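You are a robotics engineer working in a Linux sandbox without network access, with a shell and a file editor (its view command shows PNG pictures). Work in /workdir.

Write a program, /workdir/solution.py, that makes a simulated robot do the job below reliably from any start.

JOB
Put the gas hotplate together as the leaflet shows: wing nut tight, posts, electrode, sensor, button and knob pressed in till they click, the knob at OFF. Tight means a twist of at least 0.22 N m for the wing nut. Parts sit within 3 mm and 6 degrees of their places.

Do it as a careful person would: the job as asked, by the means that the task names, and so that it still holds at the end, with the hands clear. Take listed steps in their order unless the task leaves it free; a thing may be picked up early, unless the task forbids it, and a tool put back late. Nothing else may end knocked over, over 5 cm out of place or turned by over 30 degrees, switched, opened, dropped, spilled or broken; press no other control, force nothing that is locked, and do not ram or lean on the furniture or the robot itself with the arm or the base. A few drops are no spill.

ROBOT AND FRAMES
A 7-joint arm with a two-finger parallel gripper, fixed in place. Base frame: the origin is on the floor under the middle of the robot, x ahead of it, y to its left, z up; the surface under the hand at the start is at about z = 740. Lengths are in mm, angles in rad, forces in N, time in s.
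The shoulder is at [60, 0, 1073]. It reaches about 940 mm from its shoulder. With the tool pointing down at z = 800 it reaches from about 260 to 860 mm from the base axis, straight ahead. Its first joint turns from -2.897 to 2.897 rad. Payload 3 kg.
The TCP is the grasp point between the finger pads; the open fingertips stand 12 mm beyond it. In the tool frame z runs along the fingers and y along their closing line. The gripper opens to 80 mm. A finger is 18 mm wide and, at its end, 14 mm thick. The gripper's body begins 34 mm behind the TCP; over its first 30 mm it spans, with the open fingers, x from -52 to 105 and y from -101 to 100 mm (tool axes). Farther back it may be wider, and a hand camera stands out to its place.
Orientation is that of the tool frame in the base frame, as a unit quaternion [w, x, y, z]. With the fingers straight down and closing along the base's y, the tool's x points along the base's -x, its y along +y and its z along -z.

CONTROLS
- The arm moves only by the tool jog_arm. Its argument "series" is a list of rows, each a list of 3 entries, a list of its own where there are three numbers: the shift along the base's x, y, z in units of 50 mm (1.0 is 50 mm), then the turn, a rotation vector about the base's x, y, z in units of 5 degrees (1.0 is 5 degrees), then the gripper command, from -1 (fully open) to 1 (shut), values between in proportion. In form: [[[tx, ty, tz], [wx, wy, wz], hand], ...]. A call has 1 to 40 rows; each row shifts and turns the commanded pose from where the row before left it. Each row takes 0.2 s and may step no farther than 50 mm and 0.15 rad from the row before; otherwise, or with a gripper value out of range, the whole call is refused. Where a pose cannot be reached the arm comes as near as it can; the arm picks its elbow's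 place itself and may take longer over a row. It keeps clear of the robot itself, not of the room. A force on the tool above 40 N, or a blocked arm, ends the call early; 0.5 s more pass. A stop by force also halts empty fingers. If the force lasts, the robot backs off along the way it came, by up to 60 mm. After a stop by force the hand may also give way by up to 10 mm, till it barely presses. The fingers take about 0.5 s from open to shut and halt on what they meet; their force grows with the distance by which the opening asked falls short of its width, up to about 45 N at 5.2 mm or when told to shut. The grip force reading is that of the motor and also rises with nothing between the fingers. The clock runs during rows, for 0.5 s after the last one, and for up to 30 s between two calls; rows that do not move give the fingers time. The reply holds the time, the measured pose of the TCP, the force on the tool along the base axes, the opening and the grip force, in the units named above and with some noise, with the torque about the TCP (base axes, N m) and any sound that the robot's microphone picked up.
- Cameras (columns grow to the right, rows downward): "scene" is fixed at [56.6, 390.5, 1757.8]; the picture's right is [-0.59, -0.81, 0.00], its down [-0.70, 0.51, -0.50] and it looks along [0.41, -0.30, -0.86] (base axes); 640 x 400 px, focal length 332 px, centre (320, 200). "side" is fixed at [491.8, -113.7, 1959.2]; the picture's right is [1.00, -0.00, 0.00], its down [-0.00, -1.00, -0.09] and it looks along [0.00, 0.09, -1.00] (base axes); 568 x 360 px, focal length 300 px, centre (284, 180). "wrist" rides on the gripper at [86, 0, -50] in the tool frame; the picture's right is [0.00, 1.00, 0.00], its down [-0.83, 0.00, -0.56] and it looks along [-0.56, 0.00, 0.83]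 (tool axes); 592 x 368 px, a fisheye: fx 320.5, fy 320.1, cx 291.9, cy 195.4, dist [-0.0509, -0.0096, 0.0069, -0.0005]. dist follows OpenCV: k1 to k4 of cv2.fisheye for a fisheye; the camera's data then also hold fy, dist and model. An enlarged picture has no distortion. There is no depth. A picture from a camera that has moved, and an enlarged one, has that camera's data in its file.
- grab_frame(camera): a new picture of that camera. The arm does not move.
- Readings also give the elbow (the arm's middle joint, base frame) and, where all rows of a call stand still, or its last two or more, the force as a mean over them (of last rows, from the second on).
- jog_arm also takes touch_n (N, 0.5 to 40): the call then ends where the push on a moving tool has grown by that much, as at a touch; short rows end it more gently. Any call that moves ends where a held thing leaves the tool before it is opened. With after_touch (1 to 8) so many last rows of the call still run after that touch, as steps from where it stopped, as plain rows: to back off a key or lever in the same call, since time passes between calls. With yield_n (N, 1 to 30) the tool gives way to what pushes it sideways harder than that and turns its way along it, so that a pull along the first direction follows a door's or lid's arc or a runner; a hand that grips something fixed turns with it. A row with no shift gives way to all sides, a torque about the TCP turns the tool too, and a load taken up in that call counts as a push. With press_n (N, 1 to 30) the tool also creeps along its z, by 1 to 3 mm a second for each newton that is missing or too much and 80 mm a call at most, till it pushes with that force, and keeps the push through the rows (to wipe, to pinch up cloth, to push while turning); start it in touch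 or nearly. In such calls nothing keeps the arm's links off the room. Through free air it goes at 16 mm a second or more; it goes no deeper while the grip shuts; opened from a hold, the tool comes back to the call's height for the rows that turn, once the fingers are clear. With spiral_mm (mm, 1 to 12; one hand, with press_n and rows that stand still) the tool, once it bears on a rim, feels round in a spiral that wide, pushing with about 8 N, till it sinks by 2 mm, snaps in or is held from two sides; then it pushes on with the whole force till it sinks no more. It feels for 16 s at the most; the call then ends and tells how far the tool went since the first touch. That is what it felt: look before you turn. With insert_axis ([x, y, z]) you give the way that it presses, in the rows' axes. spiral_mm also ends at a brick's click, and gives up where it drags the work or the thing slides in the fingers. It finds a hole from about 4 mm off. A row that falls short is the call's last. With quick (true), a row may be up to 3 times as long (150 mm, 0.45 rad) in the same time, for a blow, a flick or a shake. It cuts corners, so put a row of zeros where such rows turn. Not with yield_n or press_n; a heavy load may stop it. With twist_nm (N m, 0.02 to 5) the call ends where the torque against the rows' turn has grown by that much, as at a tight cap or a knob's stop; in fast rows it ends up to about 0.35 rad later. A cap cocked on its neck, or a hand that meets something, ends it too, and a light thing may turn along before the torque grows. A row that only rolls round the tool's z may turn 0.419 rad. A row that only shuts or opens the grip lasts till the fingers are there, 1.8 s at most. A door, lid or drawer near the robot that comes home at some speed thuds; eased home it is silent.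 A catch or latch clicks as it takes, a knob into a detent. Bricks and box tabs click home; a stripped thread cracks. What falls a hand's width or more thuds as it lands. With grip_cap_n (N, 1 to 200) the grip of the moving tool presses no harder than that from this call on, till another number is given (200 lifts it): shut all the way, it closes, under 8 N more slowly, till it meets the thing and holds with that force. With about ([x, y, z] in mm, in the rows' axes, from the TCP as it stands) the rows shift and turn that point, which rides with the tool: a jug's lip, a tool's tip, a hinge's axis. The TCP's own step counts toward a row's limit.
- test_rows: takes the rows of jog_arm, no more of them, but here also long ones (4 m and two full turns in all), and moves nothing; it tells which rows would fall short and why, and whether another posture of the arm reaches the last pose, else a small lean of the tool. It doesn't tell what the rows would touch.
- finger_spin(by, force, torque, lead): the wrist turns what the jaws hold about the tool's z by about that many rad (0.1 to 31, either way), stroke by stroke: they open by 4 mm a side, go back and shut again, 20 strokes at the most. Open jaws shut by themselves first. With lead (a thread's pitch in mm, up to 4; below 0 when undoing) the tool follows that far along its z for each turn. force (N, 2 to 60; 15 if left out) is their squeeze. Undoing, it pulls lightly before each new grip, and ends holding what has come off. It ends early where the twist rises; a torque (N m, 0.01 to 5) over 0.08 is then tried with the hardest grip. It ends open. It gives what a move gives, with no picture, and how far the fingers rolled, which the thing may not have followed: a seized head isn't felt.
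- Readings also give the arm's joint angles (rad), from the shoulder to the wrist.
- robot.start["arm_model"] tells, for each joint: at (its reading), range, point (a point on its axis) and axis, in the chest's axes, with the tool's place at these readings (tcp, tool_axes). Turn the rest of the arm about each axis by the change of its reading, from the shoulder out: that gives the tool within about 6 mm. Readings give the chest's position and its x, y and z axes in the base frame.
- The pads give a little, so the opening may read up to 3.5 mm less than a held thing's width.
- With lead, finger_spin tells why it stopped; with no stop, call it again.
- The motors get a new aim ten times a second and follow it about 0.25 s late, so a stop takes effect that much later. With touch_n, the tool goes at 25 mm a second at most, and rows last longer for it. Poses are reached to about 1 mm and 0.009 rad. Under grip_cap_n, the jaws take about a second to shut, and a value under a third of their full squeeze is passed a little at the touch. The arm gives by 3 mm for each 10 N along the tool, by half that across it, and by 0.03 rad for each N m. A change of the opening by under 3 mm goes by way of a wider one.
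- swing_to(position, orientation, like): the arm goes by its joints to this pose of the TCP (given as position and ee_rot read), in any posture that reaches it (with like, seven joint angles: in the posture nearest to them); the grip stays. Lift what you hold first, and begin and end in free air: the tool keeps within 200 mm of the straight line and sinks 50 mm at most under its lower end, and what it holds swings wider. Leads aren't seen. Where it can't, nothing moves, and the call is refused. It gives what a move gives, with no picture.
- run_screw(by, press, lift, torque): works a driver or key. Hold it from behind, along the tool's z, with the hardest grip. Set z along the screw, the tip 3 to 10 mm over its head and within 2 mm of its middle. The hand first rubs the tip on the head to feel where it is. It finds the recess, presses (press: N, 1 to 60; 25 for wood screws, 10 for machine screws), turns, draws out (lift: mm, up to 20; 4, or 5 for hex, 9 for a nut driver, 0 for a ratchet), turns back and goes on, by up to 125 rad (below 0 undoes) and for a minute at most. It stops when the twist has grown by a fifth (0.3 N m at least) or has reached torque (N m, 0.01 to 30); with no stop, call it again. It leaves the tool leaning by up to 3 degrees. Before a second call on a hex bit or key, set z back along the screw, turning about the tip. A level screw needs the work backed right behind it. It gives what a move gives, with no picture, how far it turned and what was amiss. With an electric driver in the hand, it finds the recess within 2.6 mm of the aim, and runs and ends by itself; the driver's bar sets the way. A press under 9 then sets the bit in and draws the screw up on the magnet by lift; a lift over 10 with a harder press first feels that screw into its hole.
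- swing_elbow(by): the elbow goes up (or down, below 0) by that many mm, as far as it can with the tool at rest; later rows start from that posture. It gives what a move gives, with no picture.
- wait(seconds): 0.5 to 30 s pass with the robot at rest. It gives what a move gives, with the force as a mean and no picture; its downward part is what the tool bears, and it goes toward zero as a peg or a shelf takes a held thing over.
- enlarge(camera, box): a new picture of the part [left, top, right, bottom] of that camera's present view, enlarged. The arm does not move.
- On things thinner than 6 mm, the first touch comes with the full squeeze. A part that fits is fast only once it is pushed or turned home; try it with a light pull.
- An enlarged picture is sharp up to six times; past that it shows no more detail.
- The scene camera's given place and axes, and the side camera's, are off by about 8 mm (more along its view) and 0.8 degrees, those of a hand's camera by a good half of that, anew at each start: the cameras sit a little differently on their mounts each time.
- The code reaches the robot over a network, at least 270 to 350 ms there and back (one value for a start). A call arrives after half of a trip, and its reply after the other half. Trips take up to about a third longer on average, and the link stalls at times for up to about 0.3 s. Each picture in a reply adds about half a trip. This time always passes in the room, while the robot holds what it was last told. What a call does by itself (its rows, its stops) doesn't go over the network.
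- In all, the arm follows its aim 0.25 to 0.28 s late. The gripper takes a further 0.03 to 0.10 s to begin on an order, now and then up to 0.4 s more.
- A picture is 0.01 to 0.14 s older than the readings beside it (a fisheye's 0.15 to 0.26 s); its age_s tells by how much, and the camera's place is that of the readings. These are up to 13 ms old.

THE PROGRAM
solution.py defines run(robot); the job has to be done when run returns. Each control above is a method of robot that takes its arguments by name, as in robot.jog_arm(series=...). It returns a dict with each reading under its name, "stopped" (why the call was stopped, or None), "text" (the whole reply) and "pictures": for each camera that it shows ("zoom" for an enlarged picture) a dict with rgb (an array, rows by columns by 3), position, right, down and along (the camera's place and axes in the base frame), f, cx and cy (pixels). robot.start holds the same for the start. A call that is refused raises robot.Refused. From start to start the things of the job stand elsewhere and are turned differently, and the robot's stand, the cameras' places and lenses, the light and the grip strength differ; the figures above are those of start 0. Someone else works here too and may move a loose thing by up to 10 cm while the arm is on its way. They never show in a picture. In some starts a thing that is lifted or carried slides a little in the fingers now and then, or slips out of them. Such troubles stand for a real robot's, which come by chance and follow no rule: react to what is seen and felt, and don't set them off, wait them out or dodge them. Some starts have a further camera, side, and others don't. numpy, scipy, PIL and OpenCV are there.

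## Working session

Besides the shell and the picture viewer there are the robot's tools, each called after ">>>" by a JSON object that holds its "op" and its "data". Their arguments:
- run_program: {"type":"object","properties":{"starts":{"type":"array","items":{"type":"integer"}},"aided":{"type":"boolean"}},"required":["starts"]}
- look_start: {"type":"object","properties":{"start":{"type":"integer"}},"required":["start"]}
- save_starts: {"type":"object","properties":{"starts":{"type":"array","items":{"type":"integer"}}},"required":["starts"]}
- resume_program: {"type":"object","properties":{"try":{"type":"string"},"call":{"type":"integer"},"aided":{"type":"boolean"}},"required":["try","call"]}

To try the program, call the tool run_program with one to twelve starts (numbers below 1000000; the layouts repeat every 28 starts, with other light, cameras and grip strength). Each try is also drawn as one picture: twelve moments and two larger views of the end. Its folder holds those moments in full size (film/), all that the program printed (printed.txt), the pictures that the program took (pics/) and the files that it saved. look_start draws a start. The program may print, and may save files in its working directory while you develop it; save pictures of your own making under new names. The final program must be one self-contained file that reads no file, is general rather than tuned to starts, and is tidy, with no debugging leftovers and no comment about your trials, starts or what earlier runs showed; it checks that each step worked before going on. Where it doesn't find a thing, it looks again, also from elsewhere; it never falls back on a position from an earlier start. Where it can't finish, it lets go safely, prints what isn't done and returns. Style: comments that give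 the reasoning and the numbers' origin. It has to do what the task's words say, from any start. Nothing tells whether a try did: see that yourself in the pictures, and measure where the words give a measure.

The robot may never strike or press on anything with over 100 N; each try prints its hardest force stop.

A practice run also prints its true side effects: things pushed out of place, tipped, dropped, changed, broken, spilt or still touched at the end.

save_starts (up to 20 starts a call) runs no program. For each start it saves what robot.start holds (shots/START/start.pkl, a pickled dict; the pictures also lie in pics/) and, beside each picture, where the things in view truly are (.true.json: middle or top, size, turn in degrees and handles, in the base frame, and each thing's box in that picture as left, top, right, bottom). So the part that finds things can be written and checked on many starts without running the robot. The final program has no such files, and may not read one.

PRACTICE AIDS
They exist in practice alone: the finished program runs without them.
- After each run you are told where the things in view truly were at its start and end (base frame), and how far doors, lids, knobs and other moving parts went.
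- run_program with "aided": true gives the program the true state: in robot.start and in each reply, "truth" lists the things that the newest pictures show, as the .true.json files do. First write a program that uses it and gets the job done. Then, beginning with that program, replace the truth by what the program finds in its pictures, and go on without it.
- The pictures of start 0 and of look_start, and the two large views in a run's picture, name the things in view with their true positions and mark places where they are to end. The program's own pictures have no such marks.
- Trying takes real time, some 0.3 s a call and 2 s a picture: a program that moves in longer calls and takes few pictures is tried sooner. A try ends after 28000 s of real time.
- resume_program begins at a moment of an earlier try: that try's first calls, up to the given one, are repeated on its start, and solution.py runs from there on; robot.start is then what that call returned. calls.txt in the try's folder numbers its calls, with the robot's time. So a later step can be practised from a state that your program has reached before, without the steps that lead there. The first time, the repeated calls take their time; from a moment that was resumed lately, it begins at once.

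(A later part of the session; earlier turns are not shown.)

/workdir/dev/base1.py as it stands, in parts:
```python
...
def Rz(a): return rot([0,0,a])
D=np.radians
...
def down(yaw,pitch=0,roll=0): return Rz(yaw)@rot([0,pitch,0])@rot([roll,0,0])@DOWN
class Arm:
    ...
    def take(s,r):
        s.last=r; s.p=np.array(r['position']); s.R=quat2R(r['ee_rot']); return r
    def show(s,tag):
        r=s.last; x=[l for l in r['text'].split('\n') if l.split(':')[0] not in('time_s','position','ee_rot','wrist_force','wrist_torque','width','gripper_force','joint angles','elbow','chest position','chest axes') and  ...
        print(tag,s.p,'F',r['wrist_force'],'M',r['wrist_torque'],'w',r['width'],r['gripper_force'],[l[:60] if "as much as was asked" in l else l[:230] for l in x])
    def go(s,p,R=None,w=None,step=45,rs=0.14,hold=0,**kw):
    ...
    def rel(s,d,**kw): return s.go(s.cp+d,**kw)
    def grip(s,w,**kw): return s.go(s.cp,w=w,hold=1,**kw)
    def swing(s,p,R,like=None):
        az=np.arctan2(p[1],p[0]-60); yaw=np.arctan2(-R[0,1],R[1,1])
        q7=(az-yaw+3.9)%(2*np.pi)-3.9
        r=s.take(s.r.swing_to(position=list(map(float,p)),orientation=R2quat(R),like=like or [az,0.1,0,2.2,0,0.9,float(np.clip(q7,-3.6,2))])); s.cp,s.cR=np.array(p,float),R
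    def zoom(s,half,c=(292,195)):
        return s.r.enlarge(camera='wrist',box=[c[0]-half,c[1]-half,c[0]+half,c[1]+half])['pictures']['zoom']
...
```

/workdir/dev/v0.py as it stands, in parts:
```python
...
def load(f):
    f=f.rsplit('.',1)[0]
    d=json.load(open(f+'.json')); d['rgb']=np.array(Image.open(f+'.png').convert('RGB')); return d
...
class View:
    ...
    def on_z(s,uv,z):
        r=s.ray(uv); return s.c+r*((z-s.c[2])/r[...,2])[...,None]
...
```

View /workdir/start0/pics/000_scene.png

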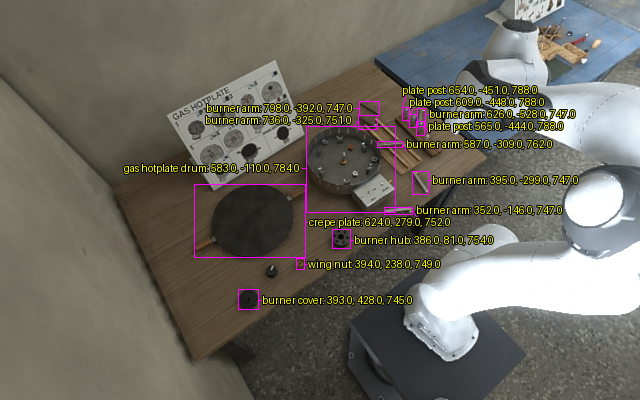

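```bash
cd /workdir; cat shots/0/pics/000_scene.true.json | head -c 5000; ls runs runs/005_start0/pics | head -80; cat dev/pics.sh dev/mont.py
```

```text
{"time_s": 0.0, "things": [{"name": "gas hotplate drum", "centre": [583.0, -110.0, 784.0], "size": [270.0, 347.0, 88.0], "yaw": -91.0, "tilt": 0, "foot_top_z": [740.0, 828.0], "box": [306, 126, 395, 212]}, {"name": "burner hub", "centre": [386.0, 81.0, 754.0], "size": [59.0, 59.0, 28.0], "yaw": -75.0, "tilt": 0, "foot_top_z": [740.0, 768.0], "box": [332, 229, 350, 248]}, {"name": "burner arm", "centre": [395.0, -299.0, 747.0], "size": [98.0, 14.0, 23.0], "yaw": 166.0, "tilt": 90, "foot_top_z": [740.0, 754.0], "box": [412, 171, 428, 194]}, {"name": "burner arm", "centre": [626.0, -528.0, 747.0], "size": [98.0, 14.0, 23.0], "yaw": 130.0, "tilt": 90, "foot_top_z": [740.0, 754.0], "box": [417, 108, 425, 126]}, {"name": "burner arm", "centre": [798.0, -392.0, 747.0], "size": [98.0, 14.0, 23.0], "yaw": -167.0, "tilt": 90, "foot_top_z": [740.0, 754.0], "box": [359, 101, 379, 115]}, {"name": "burner arm", "centre": [352.0, -146.0, 747.0], "size": [98.0, 14.0, 23.0], "yaw": 62.0, "tilt": 90, "foot_top_z": [740.0, 754.0], "box": [384, 207, 412, 214]}, {"name": "burner arm", "centre": [587.0, -309.0, 762.0], "size": [98.0, 14.0, 23.0], "yaw": -119.0, "tilt": 0, "foot_top_z": [751.0, 774.0], "box": [377, 141, 402, 147]}, {"name": "burner arm", "centre": [736.0, -325.0, 751.0], "size": [98.0, 14.0, 23.0], "yaw": 5.0, "tilt": 12, "foot_top_z": [730.0, 772.0], "box": [358, 115, 377, 129]}, {"name": "burner cover", "centre": [393.0, 428.0, 745.0], "size": [58.0, 58.0, 11.0], "yaw": -42.0, "tilt": 0, "foot_top_z": [740.0, 751.0], "box": [238, 289, 258, 309]}, {"name": "crepe plate", "centre": [624.0, 279.0, 752.0], "size": [416.0, 280.0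, 24.0], "yaw": -93.0, "tilt": 0, "foot_top_z": [740.0, 764.0], "box": [194, 184, 305, 257]}, {"name": "wing nut", "centre": [394.0, 238.0, 749.0], "size": [40.0, 18.0, 19.0], "yaw": -71.0, "tilt": 0, "foot_top_z": [740.0, 759.0], "box": [296, 258, 304, 269]}, {"name": "plate post", "centre": [565.0, -444.0, 788.0], "size": [16.0, 16.0, 76.0], "yaw": -94.0, "tilt": 0, "foot_top_z": [750.0, 826.0], "box": [416, 121, 424, 135]}, {"name": "plate post", "centre": [609.0, -448.0, 788.0], "size": [16.0, 16.0, 76.0], "yaw": -94.0, "tilt": 0, "foot_top_z": [750.0, 826.0], "box": [409, 114, 417, 127]}, {"name": "plate post", "centre": [654.0, -451.0, 788.0], "size": [16.0, 16.0, 76.0], "yaw": -94.0, "tilt": 0, "foot_top_z": [750.0, 826.0], "box": [402, 107, 409, 120]}, {"name": "spark electrode", "centre": [520.0, -441.0, 776.0], "size": [13.0, 13.0, 55.0], "yaw": -94.0, "tilt": 0, "foot_top_z": [748.0, 803.0]}, {"name": "flame sensor", "centre": [475.0, -438.0, 776.0], "size": [12.0, 12.0, 56.0], "yaw": -94.0, "tilt": 0, "foot_top_z": [748.0, 804.0]}]}runs:
002_start0
003_start0
004_start0
005_start0
006_start0
007_start0
008_start0
009_start0
010_start0
011_start0

runs/005_start0/pics:
000_scene.json
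000_scene.png
000_side.json
000_side.png
000_wrist.json
000_wrist.png
002_wrist.json
002_wrist.png
003_zoom.json
003_zoom.png
004_zoom.json
004_zoom.png
005_zoom.json
005_zoom.png
007_zoom.json
007_zoom.png
008_zoom.json
008_zoom.png
009_zoom.json
009_zoom.png
014_zoom.json
014_zoom.png
019_zoom.json
019_zoom.png
024_zoom.json
024_zoom.png
029_zoom.json
029_zoom.png
034_zoom.json
034_zoom.png
039_zoom.json
039_zoom.png
044_zoom.json
044_zoom.png
049_zoom.json
049_zoom.png
054_zoom.json
054_zoom.png
059_zoom.json
059_zoom.png
064_zoom.json
064_zoom.png
069_zoom.json
069_zoom.png
074_zoom.json
074_zoom.png
079_zoom.json
079_zoom.png
#!/bin/bash
# montage of the last run's own pictures: pics.sh ncols scale [first count]
d=$(ls -d /workdir/runs/* | tail -1); F=($(ls $d/pics/*.png | grep -v '/000_')); echo $d ${#F[@]}
python3 - $1 $2 ${F[@]:${3:-0}:${4:-100}} <<'PY'
import sys
from PIL import Image
nc=int(sys.argv[1]); s=float(sys.argv[2]); ims=[Image.open(f).convert('RGB') for f in sys.argv[3:]]
ims=[i.resize((int(i.width*s),int(i.height*s)),Image.LANCZOS) for i in ims]
w=max(i.width for i in ims); h=max(i.height for i in ims)
W=Image.new('RGB',(w*nc,h*((len(ims)+nc-1)//nc)))
for k,i in enumerate(ims): W.paste(i,((k%nc)*w,(k//nc)*h))
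W.save('/tmp/a.png')
PY
import sys
from PIL import Image
out=sys.argv[1]; nc=int(sys.argv[2]); ims=[Image.open(f).convert('RGB') for f in sys.argv[3:]]
w=max(i.width for i in ims); h=max(i.height for i in ims)
W=Image.new('RGB',(w*nc,h*((len(ims)+nc-1)//nc)))
for k,i in enumerate(ims): W.paste(i,((k%nc)*w,(k//nc)*h))
W.save(out)
```

```bash
cd /workdir; python3 dev/mont.py /tmp/a.png 3 runs/005_start0/pics/00{3,4,5,7,8,9}_zoom.png; python3 - <<'E'
from PIL import Image
import glob
F=sorted(glob.glob('/workdir/runs/005_start0/pics/0[1-9]*_zoom.png'))
ims=[Image.open(f).convert('RGB').resize((360,360),Image.LANCZOS) for f in F]
W=Image.new('RGB',(360*5,360*3))
for k,i in enumerate(ims): W.paste(i,((k%5)*360,(k//5)*360))
W.save('/tmp/b.png')
E
```

```text
(no output)
```

View /tmp/a.png

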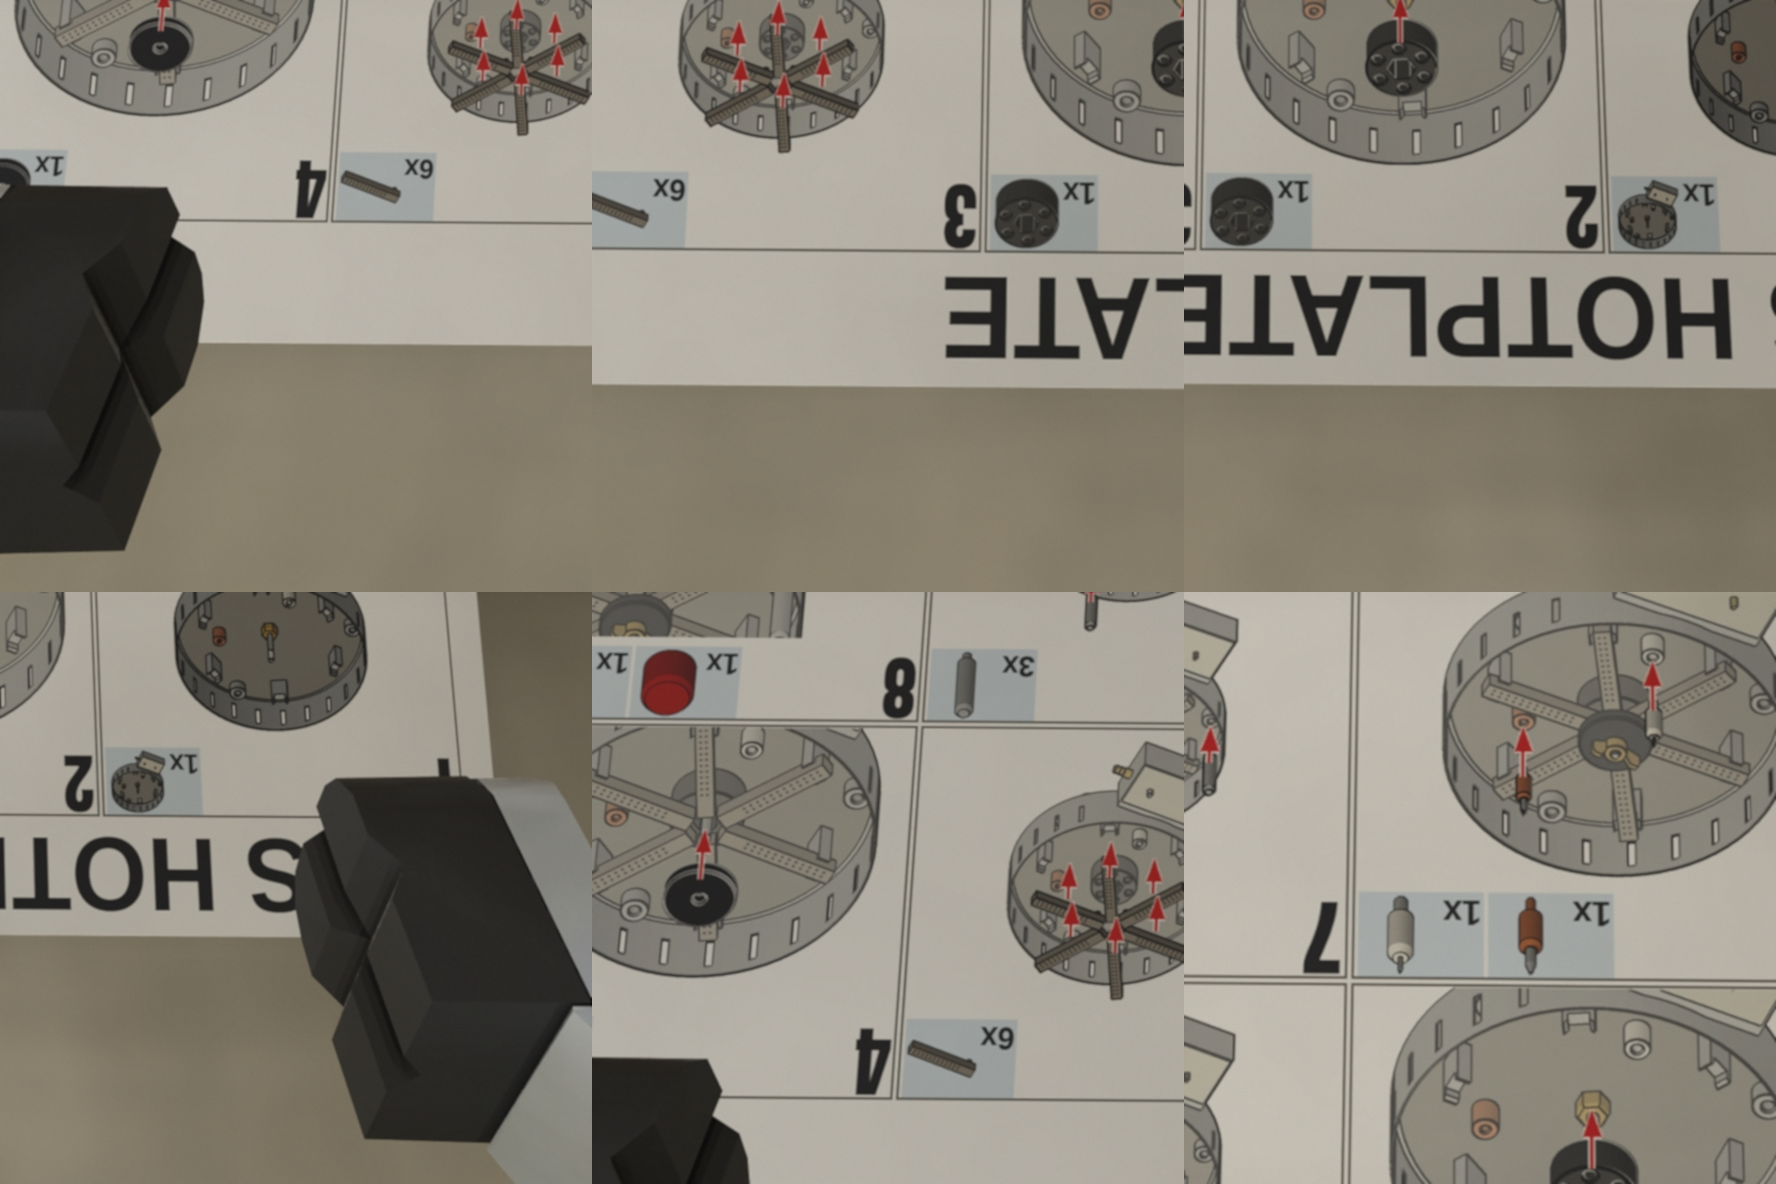

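View /tmp/b.png

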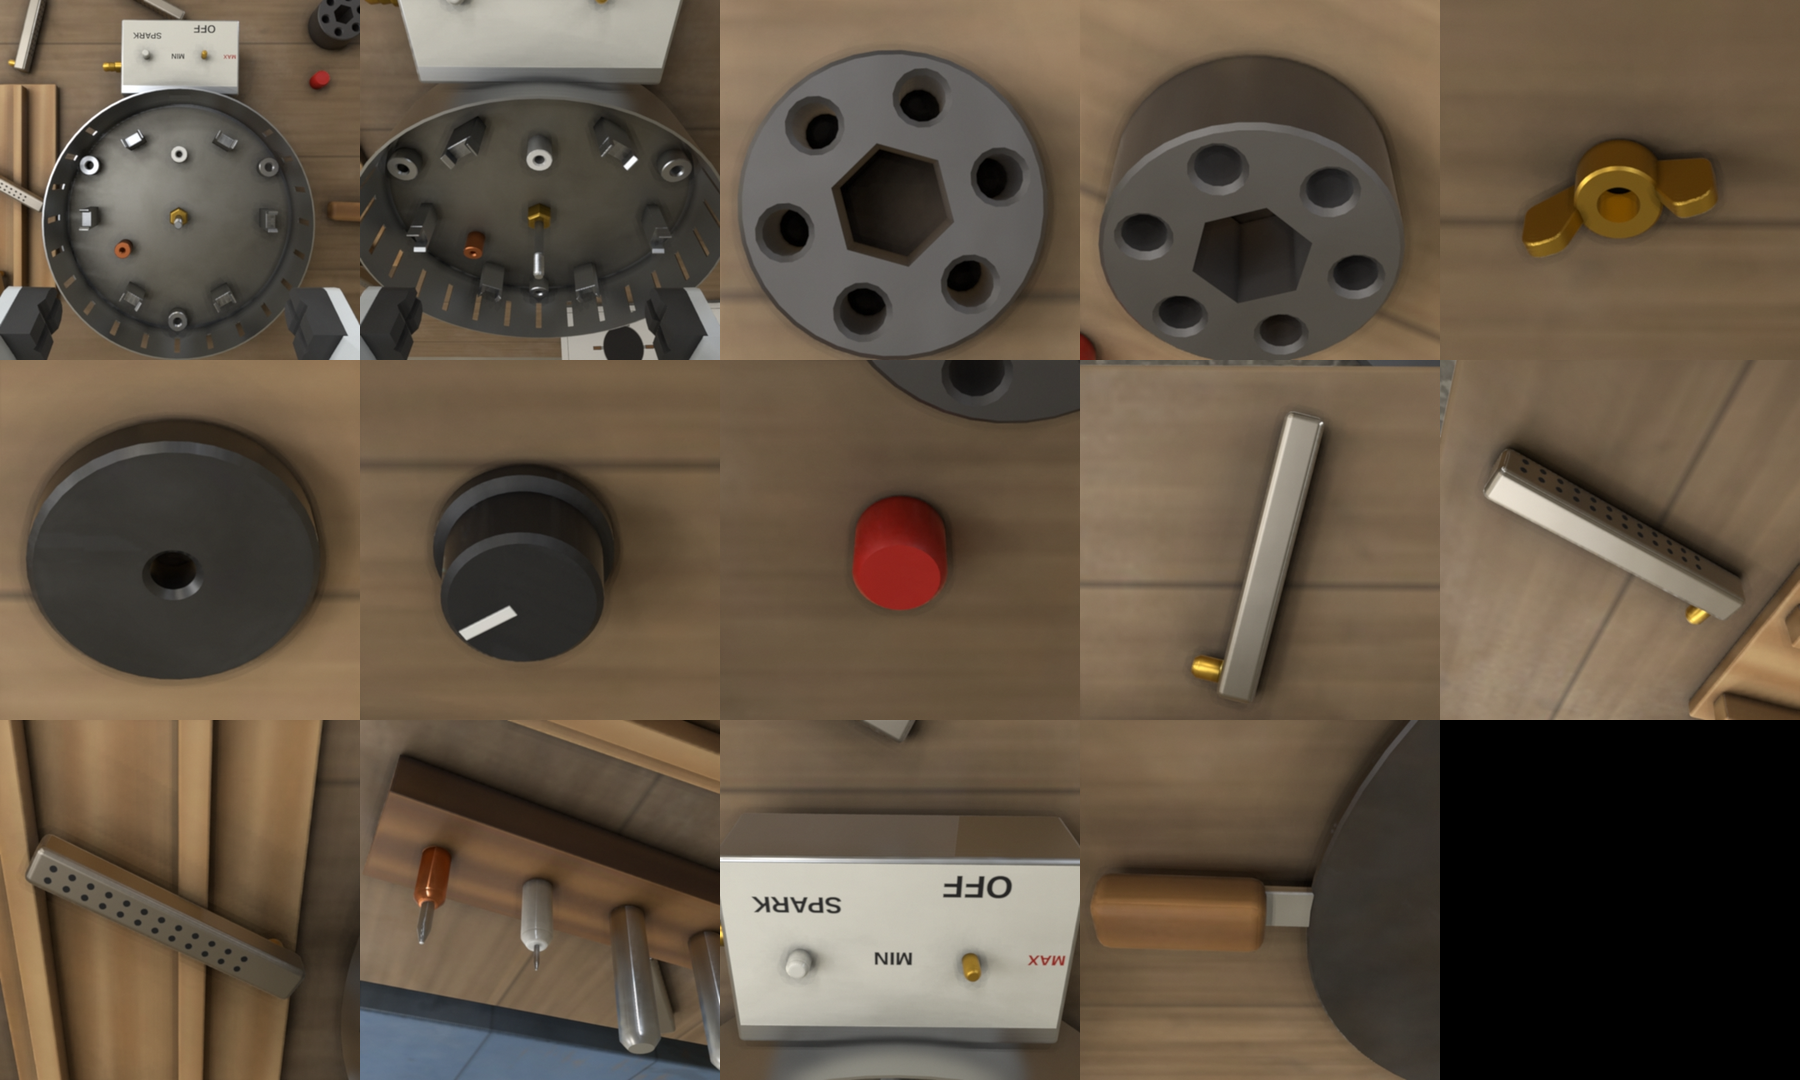

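```bash
cd /workdir; ls runs/011_start0; cat runs/011_start0/printed.txt | head -30; cat > /tmp/m.py <<'E'
import sys; sys.path.insert(0,'dev')
from v0 import *
m=np.load('/tmp/mount0.npy')
P='runs/005_start0/pics/%03d_zoom.png'
def V(n): return View(load(P%n),m)
s=592/360
v=V(24)
for nm,uv in [('c',(878-720,145)),('c',(938-720,161)),('c',(952-720,220)),('c',(909-720,266)),('c',(848-720,249)),('c',(832-720,190))]:
    p=v.on_z(np.array(uv)*s,768); print(p, np.degrees(np.arctan2(p[1]-81,p[0]-386)))
v=V(44); print('knob',v.on_z(np.array([522-360,600-360])*s,762), v.on_z(np.array([462-360,636-360])*s,762))
v=V(49); print('button',v.on_z(np.array([899-720,576-360])*s,756))
v=V(34); print('nut',v.on_z(np.array([1617-1440,200])*s,750))
E
python3 /tmp/m.py
```

```text
calls.txt
film
film.png
pics
printed.txt
solution.py
touch [ 439.6 -110.6  812.3] F [0.4, 0.1, 0.1] M [-0.03, -0.04, 0.02] w 0.0 34.7 ['stopped in row 11: the force on the tool changed by as much ']
[([583.0, -110.0, 784.0], 0)]
press [ 440.2 -109.8  809.7] F [-0.6, -0.4, 0.8] M [-0.01, 0.04, 0.01] w 0.0 35.2 ['mean force: [-0.54, -0.29, 0.68]']
press [ 440.2 -110.2  806. ] F [-0.7, -0.4, 0.5] M [-0.03, 0.01, 0.03] w 0.0 35.5 ['mean force: [0.1, -0.32, -0.02]']
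press [ 440.6 -110.3  802.7] F [-0.1, 0.2, 0.0] M [-0.04, 0.01, -0.03] w 0.0 35.4 ['mean force: [0.06, 0.18, -0.03]']
press [ 439.6 -109.8  800.6] F [-0.9, 0.1, 3.7] M [-0.01, -0.02, 0.0] w 0.0 34.7 ['mean force: [-0.71, 0.45, 2.21]']
press [ 439.6 -109.9  800.6] F [-5.8, 3.2, 11.6] M [-0.01, -0.06, 0.0] w 0.0 34.6 ['mean force: [-5.32, 2.72, 12.2]']
press [ 439.6 -109.9  800.5] F [-7.1, 2.7, 17.5] M [-0.01, -0.07, -0.01] w 0.0 35.0 ['mean force: [-7.34, 3.05, 17.66]']
press [ 439.5 -109.9  800.5] F [-7.7, 2.0, 24.0] M [0.0, -0.11, 0.04] w 0.0 35.2 ['mean force: [-7.85, 1.96, 25.24]']
press [ 439.5 -109.9  800.4] F [-9.4, 2.1, 33.6] M [0.01, -0.2, -0.01] w 0.0 35.1 ['mean force: [-10.84, 2.74, 33.19]']
press [ 439.9 -110.2  801.3] F [0.5, 0.0, 1.4] M [-0.03, -0.08, 0.03] w 0.0 0.0 ['stops so far: 1, the hardest at 42 N', 'stopped in row 3: the force on the tool passed its limit at 42 N (the readings are from after the stop); the commanded pose is now the measured one']
press [ 439.8 -110.2  800.4] F [-2.9, 0.9, 7.9] M [0.02, -0.05, 0.01] w 0.0 0.1 ['mean force: [-2.85, 0.87, 8.33]', 'stops so far: 1, the hardest at 42 N']
[([576.0, -110.0, 791.0], 8)]
[([576.0, -110.0, 791.0], 8)]
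[([576.0, -110.0, 791.0], 8)]
down [540.2 -20.6 831.4] F [-0.9, 0.6, 1.6] M [0.06, -0.09, 0.07] w 33.2 0.1 ['stops so far: 3, the hardest at 44 N', 'stopped in row 3: the force on the tool changed by as much a']
grip [540.4 -20.3 831.5] F [-0.2, 0.1, 0.1] M [0.01, 0.0, 0.0] w 0.0 31.9 ['mean force: [-0.1, 0.12, 0.19]', 'stops so far: 3, the hardest at 44 N']
lift [539.8 -21.1 962.3] F [0.1, -0.1, -0.5] M [-0.01, 0.04, 0.02] w 0.0 32.1 ['mean force: [-0.29, -0.01, 1.18]', 'stops so far: 3, the hardest at 44 N']
turned [ 431.6 -248.9  898.7] F [-0.9, -0.1, -0.5] M [0.01, 0.0, 0.0] w 0.0 31.8 ['out of reach, approached as far as the arm can: row 10 (row 10: joint 2, 5 at its end (1 is at the shoulder); short by 23.0 mm and 0.105 rad)', 'stops so far: 3, the hardest at 44 N']
stand [ 433.3 -246.7  882.3] F [-0.1, 0.3, -0.1] M [0.04, 0.0, 0.0] w 0.0 32.3 ['out of reach, approached as far as the arm can: row 7 (row 7: joint 2, 5 at its end (1 is at the shoulder); short by 5.0 mm and 0.017 rad)', 'stops so far: 3, the hardest at 44 N']
open [ 433.2 -246.7  882.3] F [-0.1, -0.3, 0.6] M [-0.02, 0.02, 0.03] w 29.8 0.0 ['mean force: [-0.05, 0.16, -0.08]', 'stops so far: 3, the hardest at 44 N']
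[374.31  78.4  768.  ] -167.45626617785695
[377.28  89.68 768.  ] 135.1242932157831
[388.35  92.35 768.  ] 78.2855737573661
[397.02  84.3  768.  ] 16.681228202033353
[393.86  72.84 768.  ] -46.07490254689886
[382.8   69.79 768.  ] -105.95128876029737
knob [422.8  325.98 762.  ] [431.86 314.03 762.  ]
button [453.86  63.01 756.  ]
nut [392.09 237.7  750.  ]
```

```bash
cd /workdir; cat > dev/e1.py <<'E'
C=np.array([621.4,-110.2]); YAW=D(-0.4)
def L(x,y,z): return np.r_[C+(Rz(YAW)@[x,y,0])[:2],z]
def pol(r,a,z): return L(r*np.cos(D(a)),r*np.sin(D(a)),z)
def tr(robot,*names): print([(t['name'],t['centre'],t['yaw'],t['tilt']) for t in robot.grab_frame(camera='scene')['truth'] if any(n in t['name'] for n in names)])
def find(robot,name,near):
    T=[t for t in robot.grab_frame(camera='wrist')['truth'] if name in t['name']]
    return min(T,key=lambda t:np.linalg.norm(np.array(t['centre'][:2])-near[:2]))
def run(robot):
    a=Arm(robot); a.pics=robot.start['pictures']
    a.swing([386,81,1000],down(D(15))); a.go([386,81,880])
    t=find(robot,'hub',np.array([386,81])); print(t)
    c=t['centre']; y=D(t['yaw']+90)
    a.go([c[0],c[1],800],down(y)); a.go([c[0],c[1],769],step=15,hold=2); a.show('at hub'); a.grip(0); a.show('grip'); a.zoom(170)
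    a.rel([0,0,130],hold=3); a.show('lift'); a.zoom(170)
    a.go(L(0,0,900),down(YAW)); a.go(L(0,0,862),hold=2); a.zoom(170); a.show('over')
    a.go(L(0,0,806),step=5,touch_n=3); a.show('down'); a.zoom(170)
    for i in range(5):
        a.rel([0,0,-3],step=1,hold=3,touch_n=5); a.show('in')
        if a.last['stopped']: break
    a.grip(75); a.show('open'); a.rel([0,0,90]); a.zoom(170); tr(robot,'hub','drum')
    # arm
    a.go([587,-309,900],down(D(61)))
    t=find(robot,'arm',np.array([587,-309])); print(t)
    c=t['centre']; y=D(t['yaw']+180); a.grip(34)
    a.go([c[0],c[1],800],down(y)); a.go([c[0],c[1],772],step=15,hold=2); a.show('at arm'); a.grip(0); a.show('grip'); a.zoom(170)
    a.rel([0,0,130],hold=3); a.show('lift'); a.zoom(170)
    a.go(pol(62,-150,900),down(YAW+D(30))); a.go(pol(62,-150,815),hold=2); a.zoom(170)
    a.go(pol(62,-150,790),step=3,touch_n=4); a.show('down'); a.zoom(170)
    a.grip(30); a.show('open'); a.rel([0,0,90]); a.zoom(170); tr(robot,'arm','hub','drum')
    # cover
    a.grip(80); a.go([393,428,900],down(D(45)))
    t=find(robot,'cover',np.array([393,428])); print(t); c=t['centre']
    a.go([c[0],c[1],790]); a.go([c[0],c[1],754],step=15,hold=2); a.show('at cover'); a.grip(0); a.show('grip'); a.zoom(170)
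    a.rel([0,0,130],hold=3); a.show('lift')
    a.go(L(0,0,900),down(YAW)); a.go(L(0,0,848),hold=2); a.zoom(170); a.show('over')
    a.go(L(0,0,805),step=3,touch_n=4); a.show('down'); a.zoom(170)
    a.grip(75); a.show('open'); a.rel([0,0,90]); a.zoom(170); tr(robot,'cover','drum')
    # nut
    a.grip(45); a.go([394,238,900],down(D(19)))
    t=find(robot,'nut',np.array([394,238])); print(t); c=t['centre']
    a.go([c[0],c[1],790],down(D(t['yaw']+180-0))); a.go([c[0],c[1],754],step=15,hold=2); a.show('at nut'); a.grip(0); a.show('grip'); a.zoom(170)
    a.rel([0,0,130],hold=3); a.show('lift'); a.zoom(170)
    a.go(L(0,0,900),down(YAW+D(60))); a.go(L(0,0,850),hold=2); a.zoom(170); a.show('over')
    a.go(L(0,0,825),step=2,touch_n=3); a.show('down'); a.zoom(170)
E
cat dev/base1.py dev/e1.py > solution.py
```

```text
(no output)
```

>>> {"op": "run_program", "data": {"starts": [0], "aided": true}}

```text
start 0: the program ran to its end; ended at 109 s after 72 calls; force stops 0; side effects: gas nut is still touched; picture: runs/012_start0/film.png
truly, at the start (base frame, mm): gas hotplate drum middle [583.0, -110.0, 784.0], turned -91.0 degrees; burner hub middle [386.0, 81.0, 754.0], turned -75.0 degrees; burner arm middle [395.0, -299.0, 747.0], turned 166.0 degrees; burner arm middle [626.0, -528.0, 747.0], turned 130.0 degrees; burner arm middle [798.0, -392.0, 747.0], turned -167.0 degrees; burner arm middle [352.0, -146.0, 747.0], turned 62.0 degrees; burner arm middle [587.0, -309.0, 762.0], turned -119.0 degrees; burner arm middle [736.0, -325.0, 751.0], turned 5.0 degrees; burner cover middle [393.0, 428.0, 745.0], turned -42.0 degrees; crepe plate middle [624.0, 279.0, 752.0], turned -93.0 degrees; wing nut middle [394.0, 238.0, 749.0], turned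 -71.0 degrees; plate post middle [565.0, -444.0, 788.0], turned -94.0 degrees; plate post middle [609.0, -448.0, 788.0], turned -94.0 degrees; plate post middle [654.0, -451.0, 788.0], turned -94.0 degrees; spark electrode middle [520.0, -441.0, 776.0], turned -94.0 degrees; flame sensor middle [475.0, -438.0, 776.0], turned -94.0 degrees
truly, at the end (base frame, mm): gas hotplate drum middle [583.0, -110.0, 784.0], turned -91.0 degrees; burner hub middle [621.0, -110.0, 776.0], turned -91.0 degrees; burner arm middle [395.0, -299.0, 747.0], turned 166.0 degrees; burner arm middle [626.0, -528.0, 747.0], turned 130.0 degrees; burner arm middle [798.0, -392.0, 747.0], turned -167.0 degrees; burner arm middle [352.0, -146.0, 747.0], turned 62.0 degrees; burner arm middle [566.0, -141.0, 791.0], turned -150.0 degrees; burner arm middle [736.0, -325.0, 751.0], turned 5.0 degrees; burner cover middle [622.0, -110.0, 806.0], turned -87.0 degrees; crepe plate middle [624.0, 279.0, 752.0], turned -93.0 degrees; wing nut middle [622.0, -109.0, 837.0], turned -120.0 degrees; plate post middle [565.0, -444.0, 788.0], turned -94.0 degrees; plate post middle [609.0, -448.0, 788.0], turned -94.0 degrees; plate post middle [654.0, -451.0, 788.0], turned -94.0 degrees; gas knob middle [425.0, 326.0, 751.0], turned 32.0 degrees; red spark button middle [455.0, 63.0, 748.0], turned -90.0 degrees
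4] F [0.4, 0.1, -0.3] M [-0.02, -0.03, 0.02] w 12.7 44.9 ['mean force: [-0.03, 0.23, 0.19]']
down [ 566.9 -141.3  804. ] F [-0.3, 0.5, 0.7] M [-0.02, 0.07, -0.01] w 12.7 45.0 ['stopped in row 6: the force on the tool changed by as much a']
open [ 566.9 -141.3  804. ] F [0.1, 0.4, 1.2] M [0.02, -0.01, -0.02] w 30.1 0.0 ['mean force: [-0.11, 0.39, 0.29]']
[('gas hotplate drum', [583.0, -110.0, 784.0], -91.0, 0), ('burner hub', [621.0, -110.0, 776.0], -91.0, 0), ('burner arm', [395.0, -299.0, 747.0], 166.0, 90), ('burner arm', [626.0, -528.0, 747.0], 130.0, 90), ('burner arm', [798.0, -392.0, 747.0], -167.0, 90), ('burner arm', [352.0, -146.0, 747.0], 62.0, 90), ('burner arm', [567.0, -142.0, 792.0], -151.0, 0), ('burner arm', [736.0, -325.0, 751.0], 5.0, 12)]
{'name': 'burner cover', 'centre': [393.0, 428.0, 745.0], 'size': [58.0, 58.0, 11.0], 'yaw': -42.0, 'tilt': 0, 'foot_top_z': [740.0, 751.0]}
at cover [394.9 428.4 754.8] F [-0.2, 0.4, 0.0] M [-0.02, -0.01, 0.0] w 79.8 0.2 ['mean force: [0.04, 0.01, 0.11]']
grip [395.  428.6 755. ] F [-0.3, -0.3, 3.9] M [-0.08, -0.05, -0.01] w 57.3 44.8 ['mean force: [-0.11, -0.46, 1.86]']
lift [393.1 429.8 882.8] F [-0.4, 0.1, -1.6] M [-0.02, 0.0, 0.02] w 57.3 44.6 ['mean force: [-0.3, -0.28, -1.03]']
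over [ 620.5 -109.   848.7] F [0.6, -0.3, -1.6] M [0.0, -0.02, 0.01] w 57.3 45.0 ['mean force: [0.43, -0.01, -2.66]']
down [ 622.3 -109.4  840.2] F [0.8, 0.4, -2.6] M [0.02, 0.02, 0.01] w 57.3 44.9 ['stopped in row 5: the force on the tool changed by as much a']
open [ 621.7 -108.9  840.7] F [1.1, -0.6, -0.3] M [-0.03, -0.01, 0.02] w 75.0 0.0 ['mean force: [-0.16, -0.05, -0.22]']
[('gas hotplate drum', [583.0, -110.0, 784.0], -91.0, 0), ('burner cover', [622.0, -110.0, 806.0], -87.0, 10)]
{'name': 'wing nut', 'centre': [394.0, 238.0, 749.0], 'size': [40.0, 18.0, 19.0], 'yaw': -71.0, 'tilt': 0, 'foot_top_z': [740.0, 759.0]}
at nut [395.4 237.3 754.3] F [0.1, -0.9, -0.7] M [-0.02, -0.02, -0.01] w 45.1 0.0 ['mean force: [0.26, 0.25, -0.05]']
grip [395.4 237.2 754.4] F [-0.1, 0.6, 0.7] M [0.01, 0.01, 0.01] w 16.6 45.2 ['mean force: [-0.11, 0.05, -0.04]']
lift [394.8 237.5 883.8] F [0.9, -0.1, -1.5] M [0.0, 0.03, 0.03] w 16.6 45.0 ['mean force: [-0.17, 0.01, 0.09]']
over [ 623.  -108.9  851.1] F [0.3, -0.1, 0.3] M [-0.03, -0.01, -0.01] w 16.6 44.8 ['mean force: [0.25, -0.11, -0.73]']
down [ 621.5 -110.2  841.5] F [-1.1, 0.9, -0.4] M [0.01, -0.03, 0.0] w 16.6 45.0 ['stopped in row 7: the force on the tool changed by as much a']
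```

```bash
cd /workdir; cut -c1-200 runs/012_start0/printed.txt | head -22; dev/pics.sh 6 0.5
```

```text
{'name': 'burner hub', 'centre': [386.0, 81.0, 754.0], 'size': [59.0, 59.0, 28.0], 'yaw': -75.0, 'tilt': 0, 'foot_top_z': [740.0, 768.0]}
at hub [385.6  80.8 767.9] F [-0.2, -0.6, 0.0] M [0.01, -0.01, 0.04] w 80.0 0.0 ['mean force: [0.16, 0.11, -0.24]']
grip [385.5  80.8 768. ] F [0.4, 0.0, 0.0] M [-0.03, -0.05, 0.02] w 58.3 45.2 ['mean force: [0.31, 0.08, 0.19]']
lift [385.   78.9 898.7] F [-0.2, 0.1, -1.0] M [0.02, 0.02, 0.01] w 58.3 44.8 ['mean force: [-0.42, -0.24, -0.77]']
over [ 619.6 -109.6  860.8] F [0.5, 0.3, -2.4] M [0.03, 0.04, 0.02] w 58.3 44.3 ['mean force: [0.38, -0.29, -2.02]']
down [ 620.8 -110.4  805.6] F [-0.8, 0.9, -1.8] M [0.02, -0.01, 0.03] w 58.3 44.9 []
in [ 620.8 -110.2  802.6] F [0.3, -1.1, -1.8] M [0.01, 0.01, 0.0] w 58.3 44.7 ['mean force: [0.19, -0.14, -1.25]']
in [ 621.  -110.2  798.8] F [-0.1, 0.0, -1.9] M [0.0, -0.02, 0.02] w 58.3 44.8 ['mean force: [0.23, 0.11, -1.49]']
in [ 620.9 -110.4  796.5] F [-0.2, 0.6, -1.4] M [0.0, 0.01, 0.01] w 58.3 45.7 ['mean force: [0.22, 0.09, -1.26]']
in [ 621.2 -110.3  793.8] F [-0.5, -0.3, 0.3] M [0.0, 0.0, -0.01] w 58.3 44.8 ['mean force: [-0.04, -0.21, -0.16]']
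in [ 621.2 -110.3  793.8] F [-0.8, 1.1, 0.1] M [-0.05, 0.0, -0.01] w 58.3 44.9 ['stopped in row 3: the force on the tool changed by as much a']
open [ 621.2 -110.3  793.8] F [-0.4, -0.5, -0.4] M [0.01, -0.01, 0.02] w 75.4 0.0 ['mean force: [-0.06, -0.05, 0.08]']
[('gas hotplate drum', [583.0, -110.0, 784.0], -91.0, 0), ('burner hub', [621.0, -110.0, 776.0], -91.0, 0)]
{'name': 'burner arm', 'centre': [587.0, -309.0, 762.0], 'size': [98.0, 14.0, 23.0], 'yaw': -119.0, 'tilt': 0, 'foot_top_z': [751.0, 774.0]}
at arm [ 587.8 -308.9  773.2] F [-1.0, 1.3, 6.5] M [0.08, 0.14, -0.01] w 34.1 0.9 ['mean force: [-1.47, 1.5, 6.37]']
grip [ 587.8 -308.9  773.6] F [0.3, 0.4, 6.8] M [0.0, 0.05, 0.0] w 12.7 45.0 ['mean force: [-1.28, 0.8, 7.06]']
lift [ 589.2 -311.2  902.4] F [0.4, 0.1, -0.3] M [-0.02, -0.03, 0.02] w 12.7 44.9 ['mean force: [-0.03, 0.23, 0.19]']
down [ 566.9 -141.3  804. ] F [-0.3, 0.5, 0.7] M [-0.02, 0.07, -0.01] w 12.7 45.0 ['stopped in row 6: the force on the tool changed by as much a']
open [ 566.9 -141.3  804. ] F [0.1, 0.4, 1.2] M [0.02, -0.01, -0.02] w 30.1 0.0 ['mean force: [-0.11, 0.39, 0.29]']
[('gas hotplate drum', [583.0, -110.0, 784.0], -91.0, 0), ('burner hub', [621.0, -110.0, 776.0], -91.0, 0), ('burner arm', [395.0, -299.0, 747.0], 166.0, 90), ('burner arm', [626.0, -528.0, 747.0], 13
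{'name': 'burner cover', 'centre': [393.0, 428.0, 745.0], 'size': [58.0, 58.0, 11.0], 'yaw': -42.0, 'tilt': 0, 'foot_top_z': [740.0, 751.0]}
at cover [394.9 428.4 754.8] F [-0.2, 0.4, 0.0] M [-0.02, -0.01, 0.0] w 79.8 0.2 ['mean force: [0.04, 0.01, 0.11]']
/workdir/runs/012_start0 25
```

View /tmp/a.png

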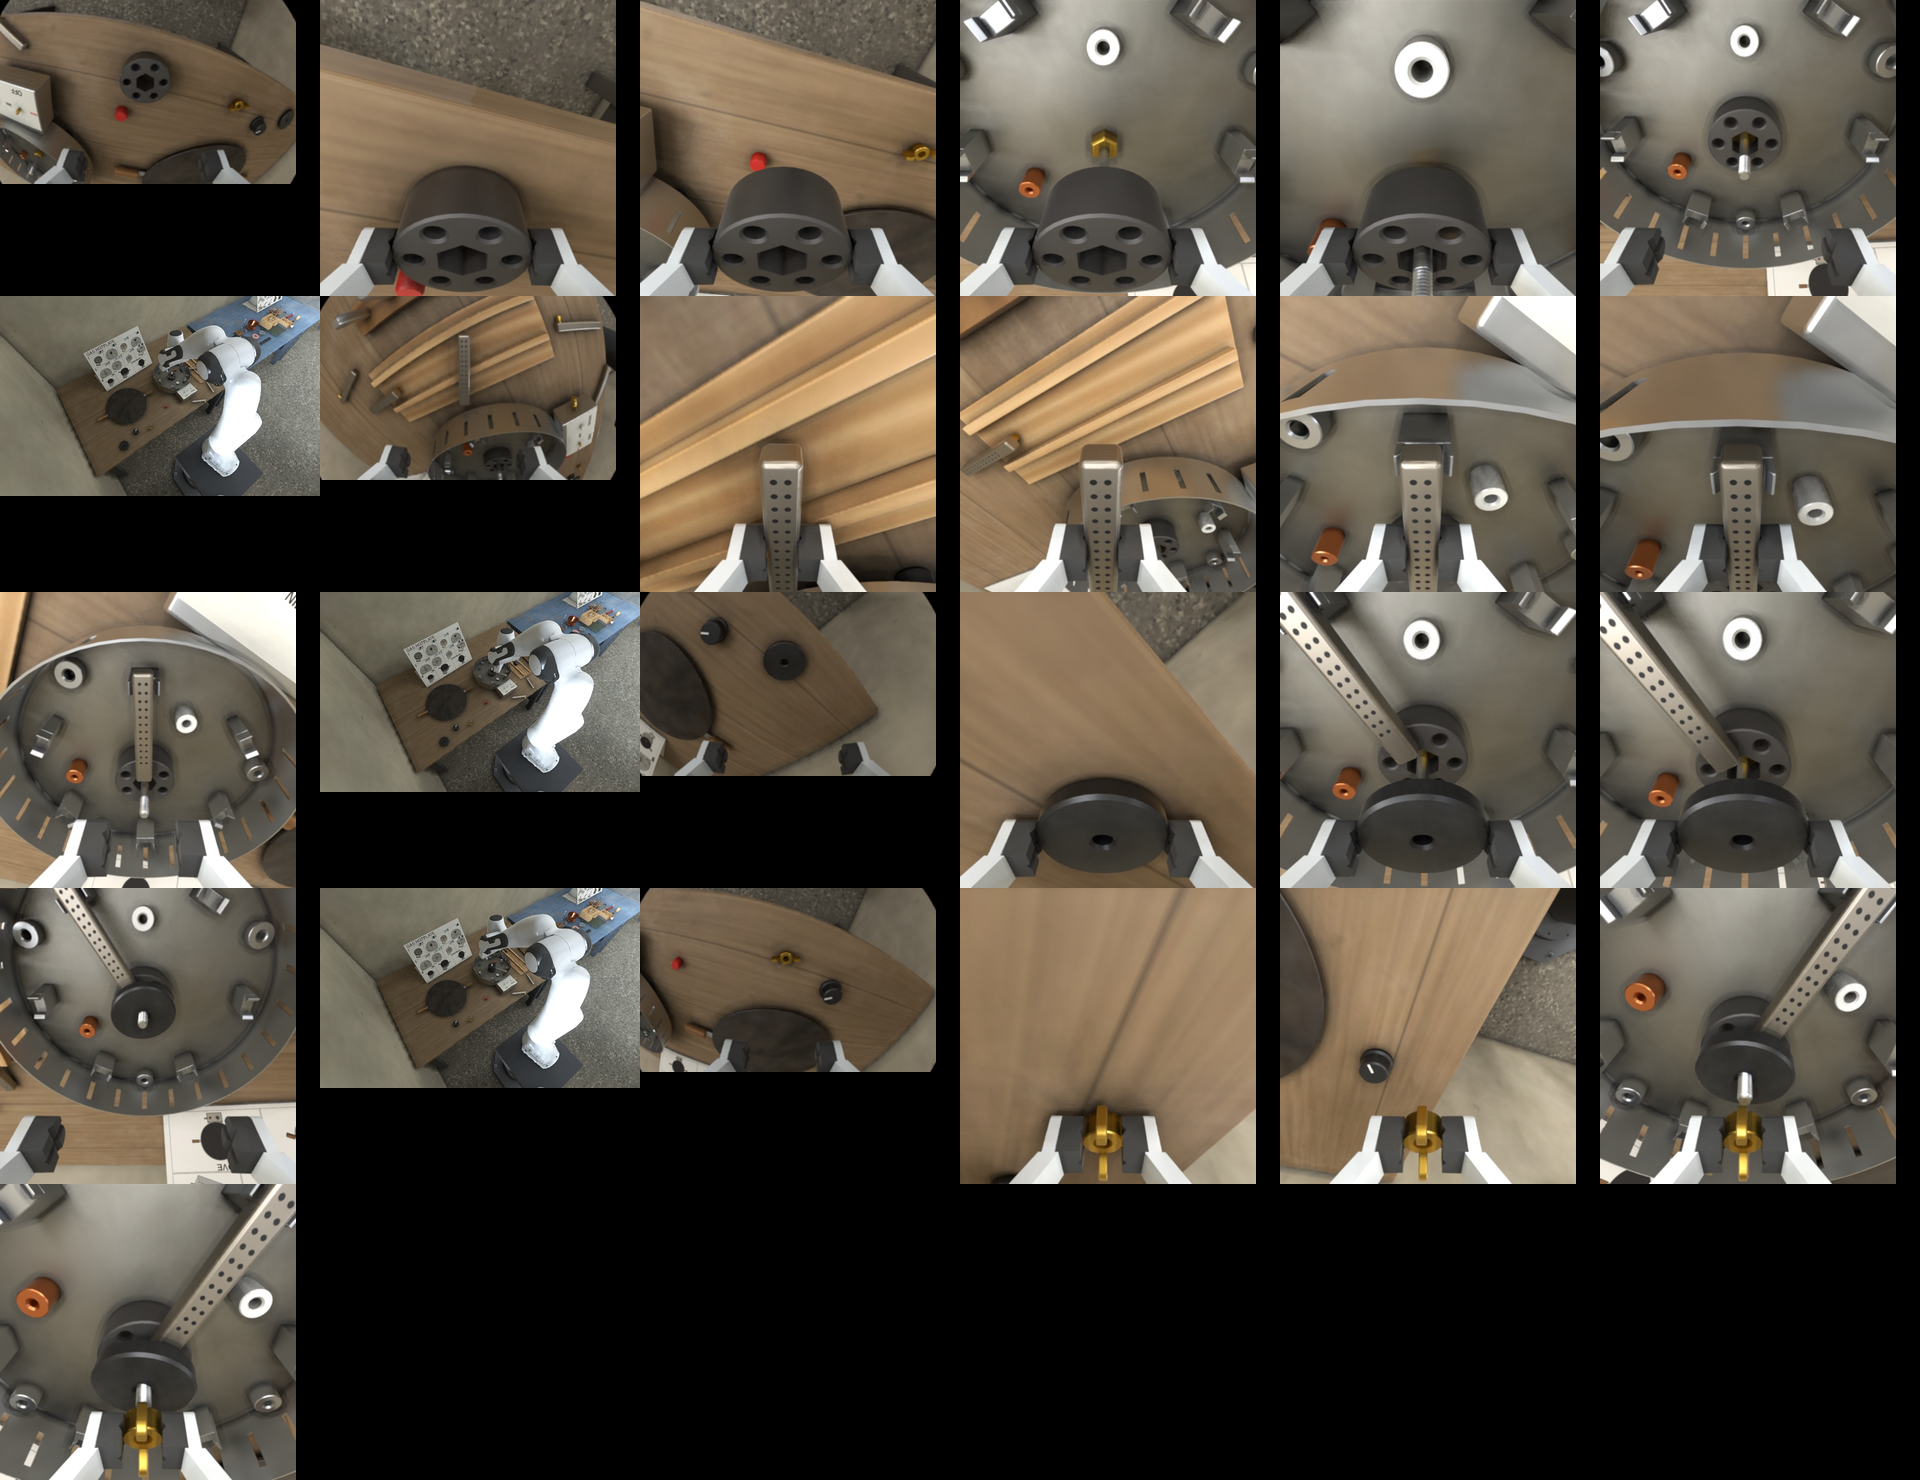

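```bash
cd /workdir; tail -3 runs/012_start0/calls.txt | cut -c1-200; sed -n 1,8p dev/e1.py | grep -v "^def run" | head -7 > dev/ehead.py; cat dev/ehead.py; cat > dev/e2.py <<'E'
def run(robot):
    a=Arm(robot); a.g=1
    a.go(a.cp,press_n=4,hold=3); a.show('press')
    for i in range(4):
        r=a.take(robot.finger_spin(by=25,force=20,torque=0.35,lead=1.25)); a.show('spin'); print(r['text'][-400:]); a.zoom(170); tr(robot,'nut','cover','drum')
        if r['stopped']: break
E
cat dev/base1.py dev/ehead.py dev/e2.py > solution.py
```

```text
70 106.2 s enlarge
71 108.6 s jog_arm
72 109.0 s enlarge
C=np.array([621.4,-110.2]); YAW=D(-0.4)
def L(x,y,z): return np.r_[C+(Rz(YAW)@[x,y,0])[:2],z]
def pol(r,a,z): return L(r*np.cos(D(a)),r*np.sin(D(a)),z)
def tr(robot,*names): print([(t['name'],t['centre'],t['yaw'],t['tilt']) for t in robot.grab_frame(camera='scene')['truth'] if any(n in t['name'] for n in names)])
def find(robot,name,near):
    T=[t for t in robot.grab_frame(camera='wrist')['truth'] if name in t['name']]
    return min(T,key=lambda t:np.linalg.norm(np.array(t['centre'][:2])-near[:2]))
```

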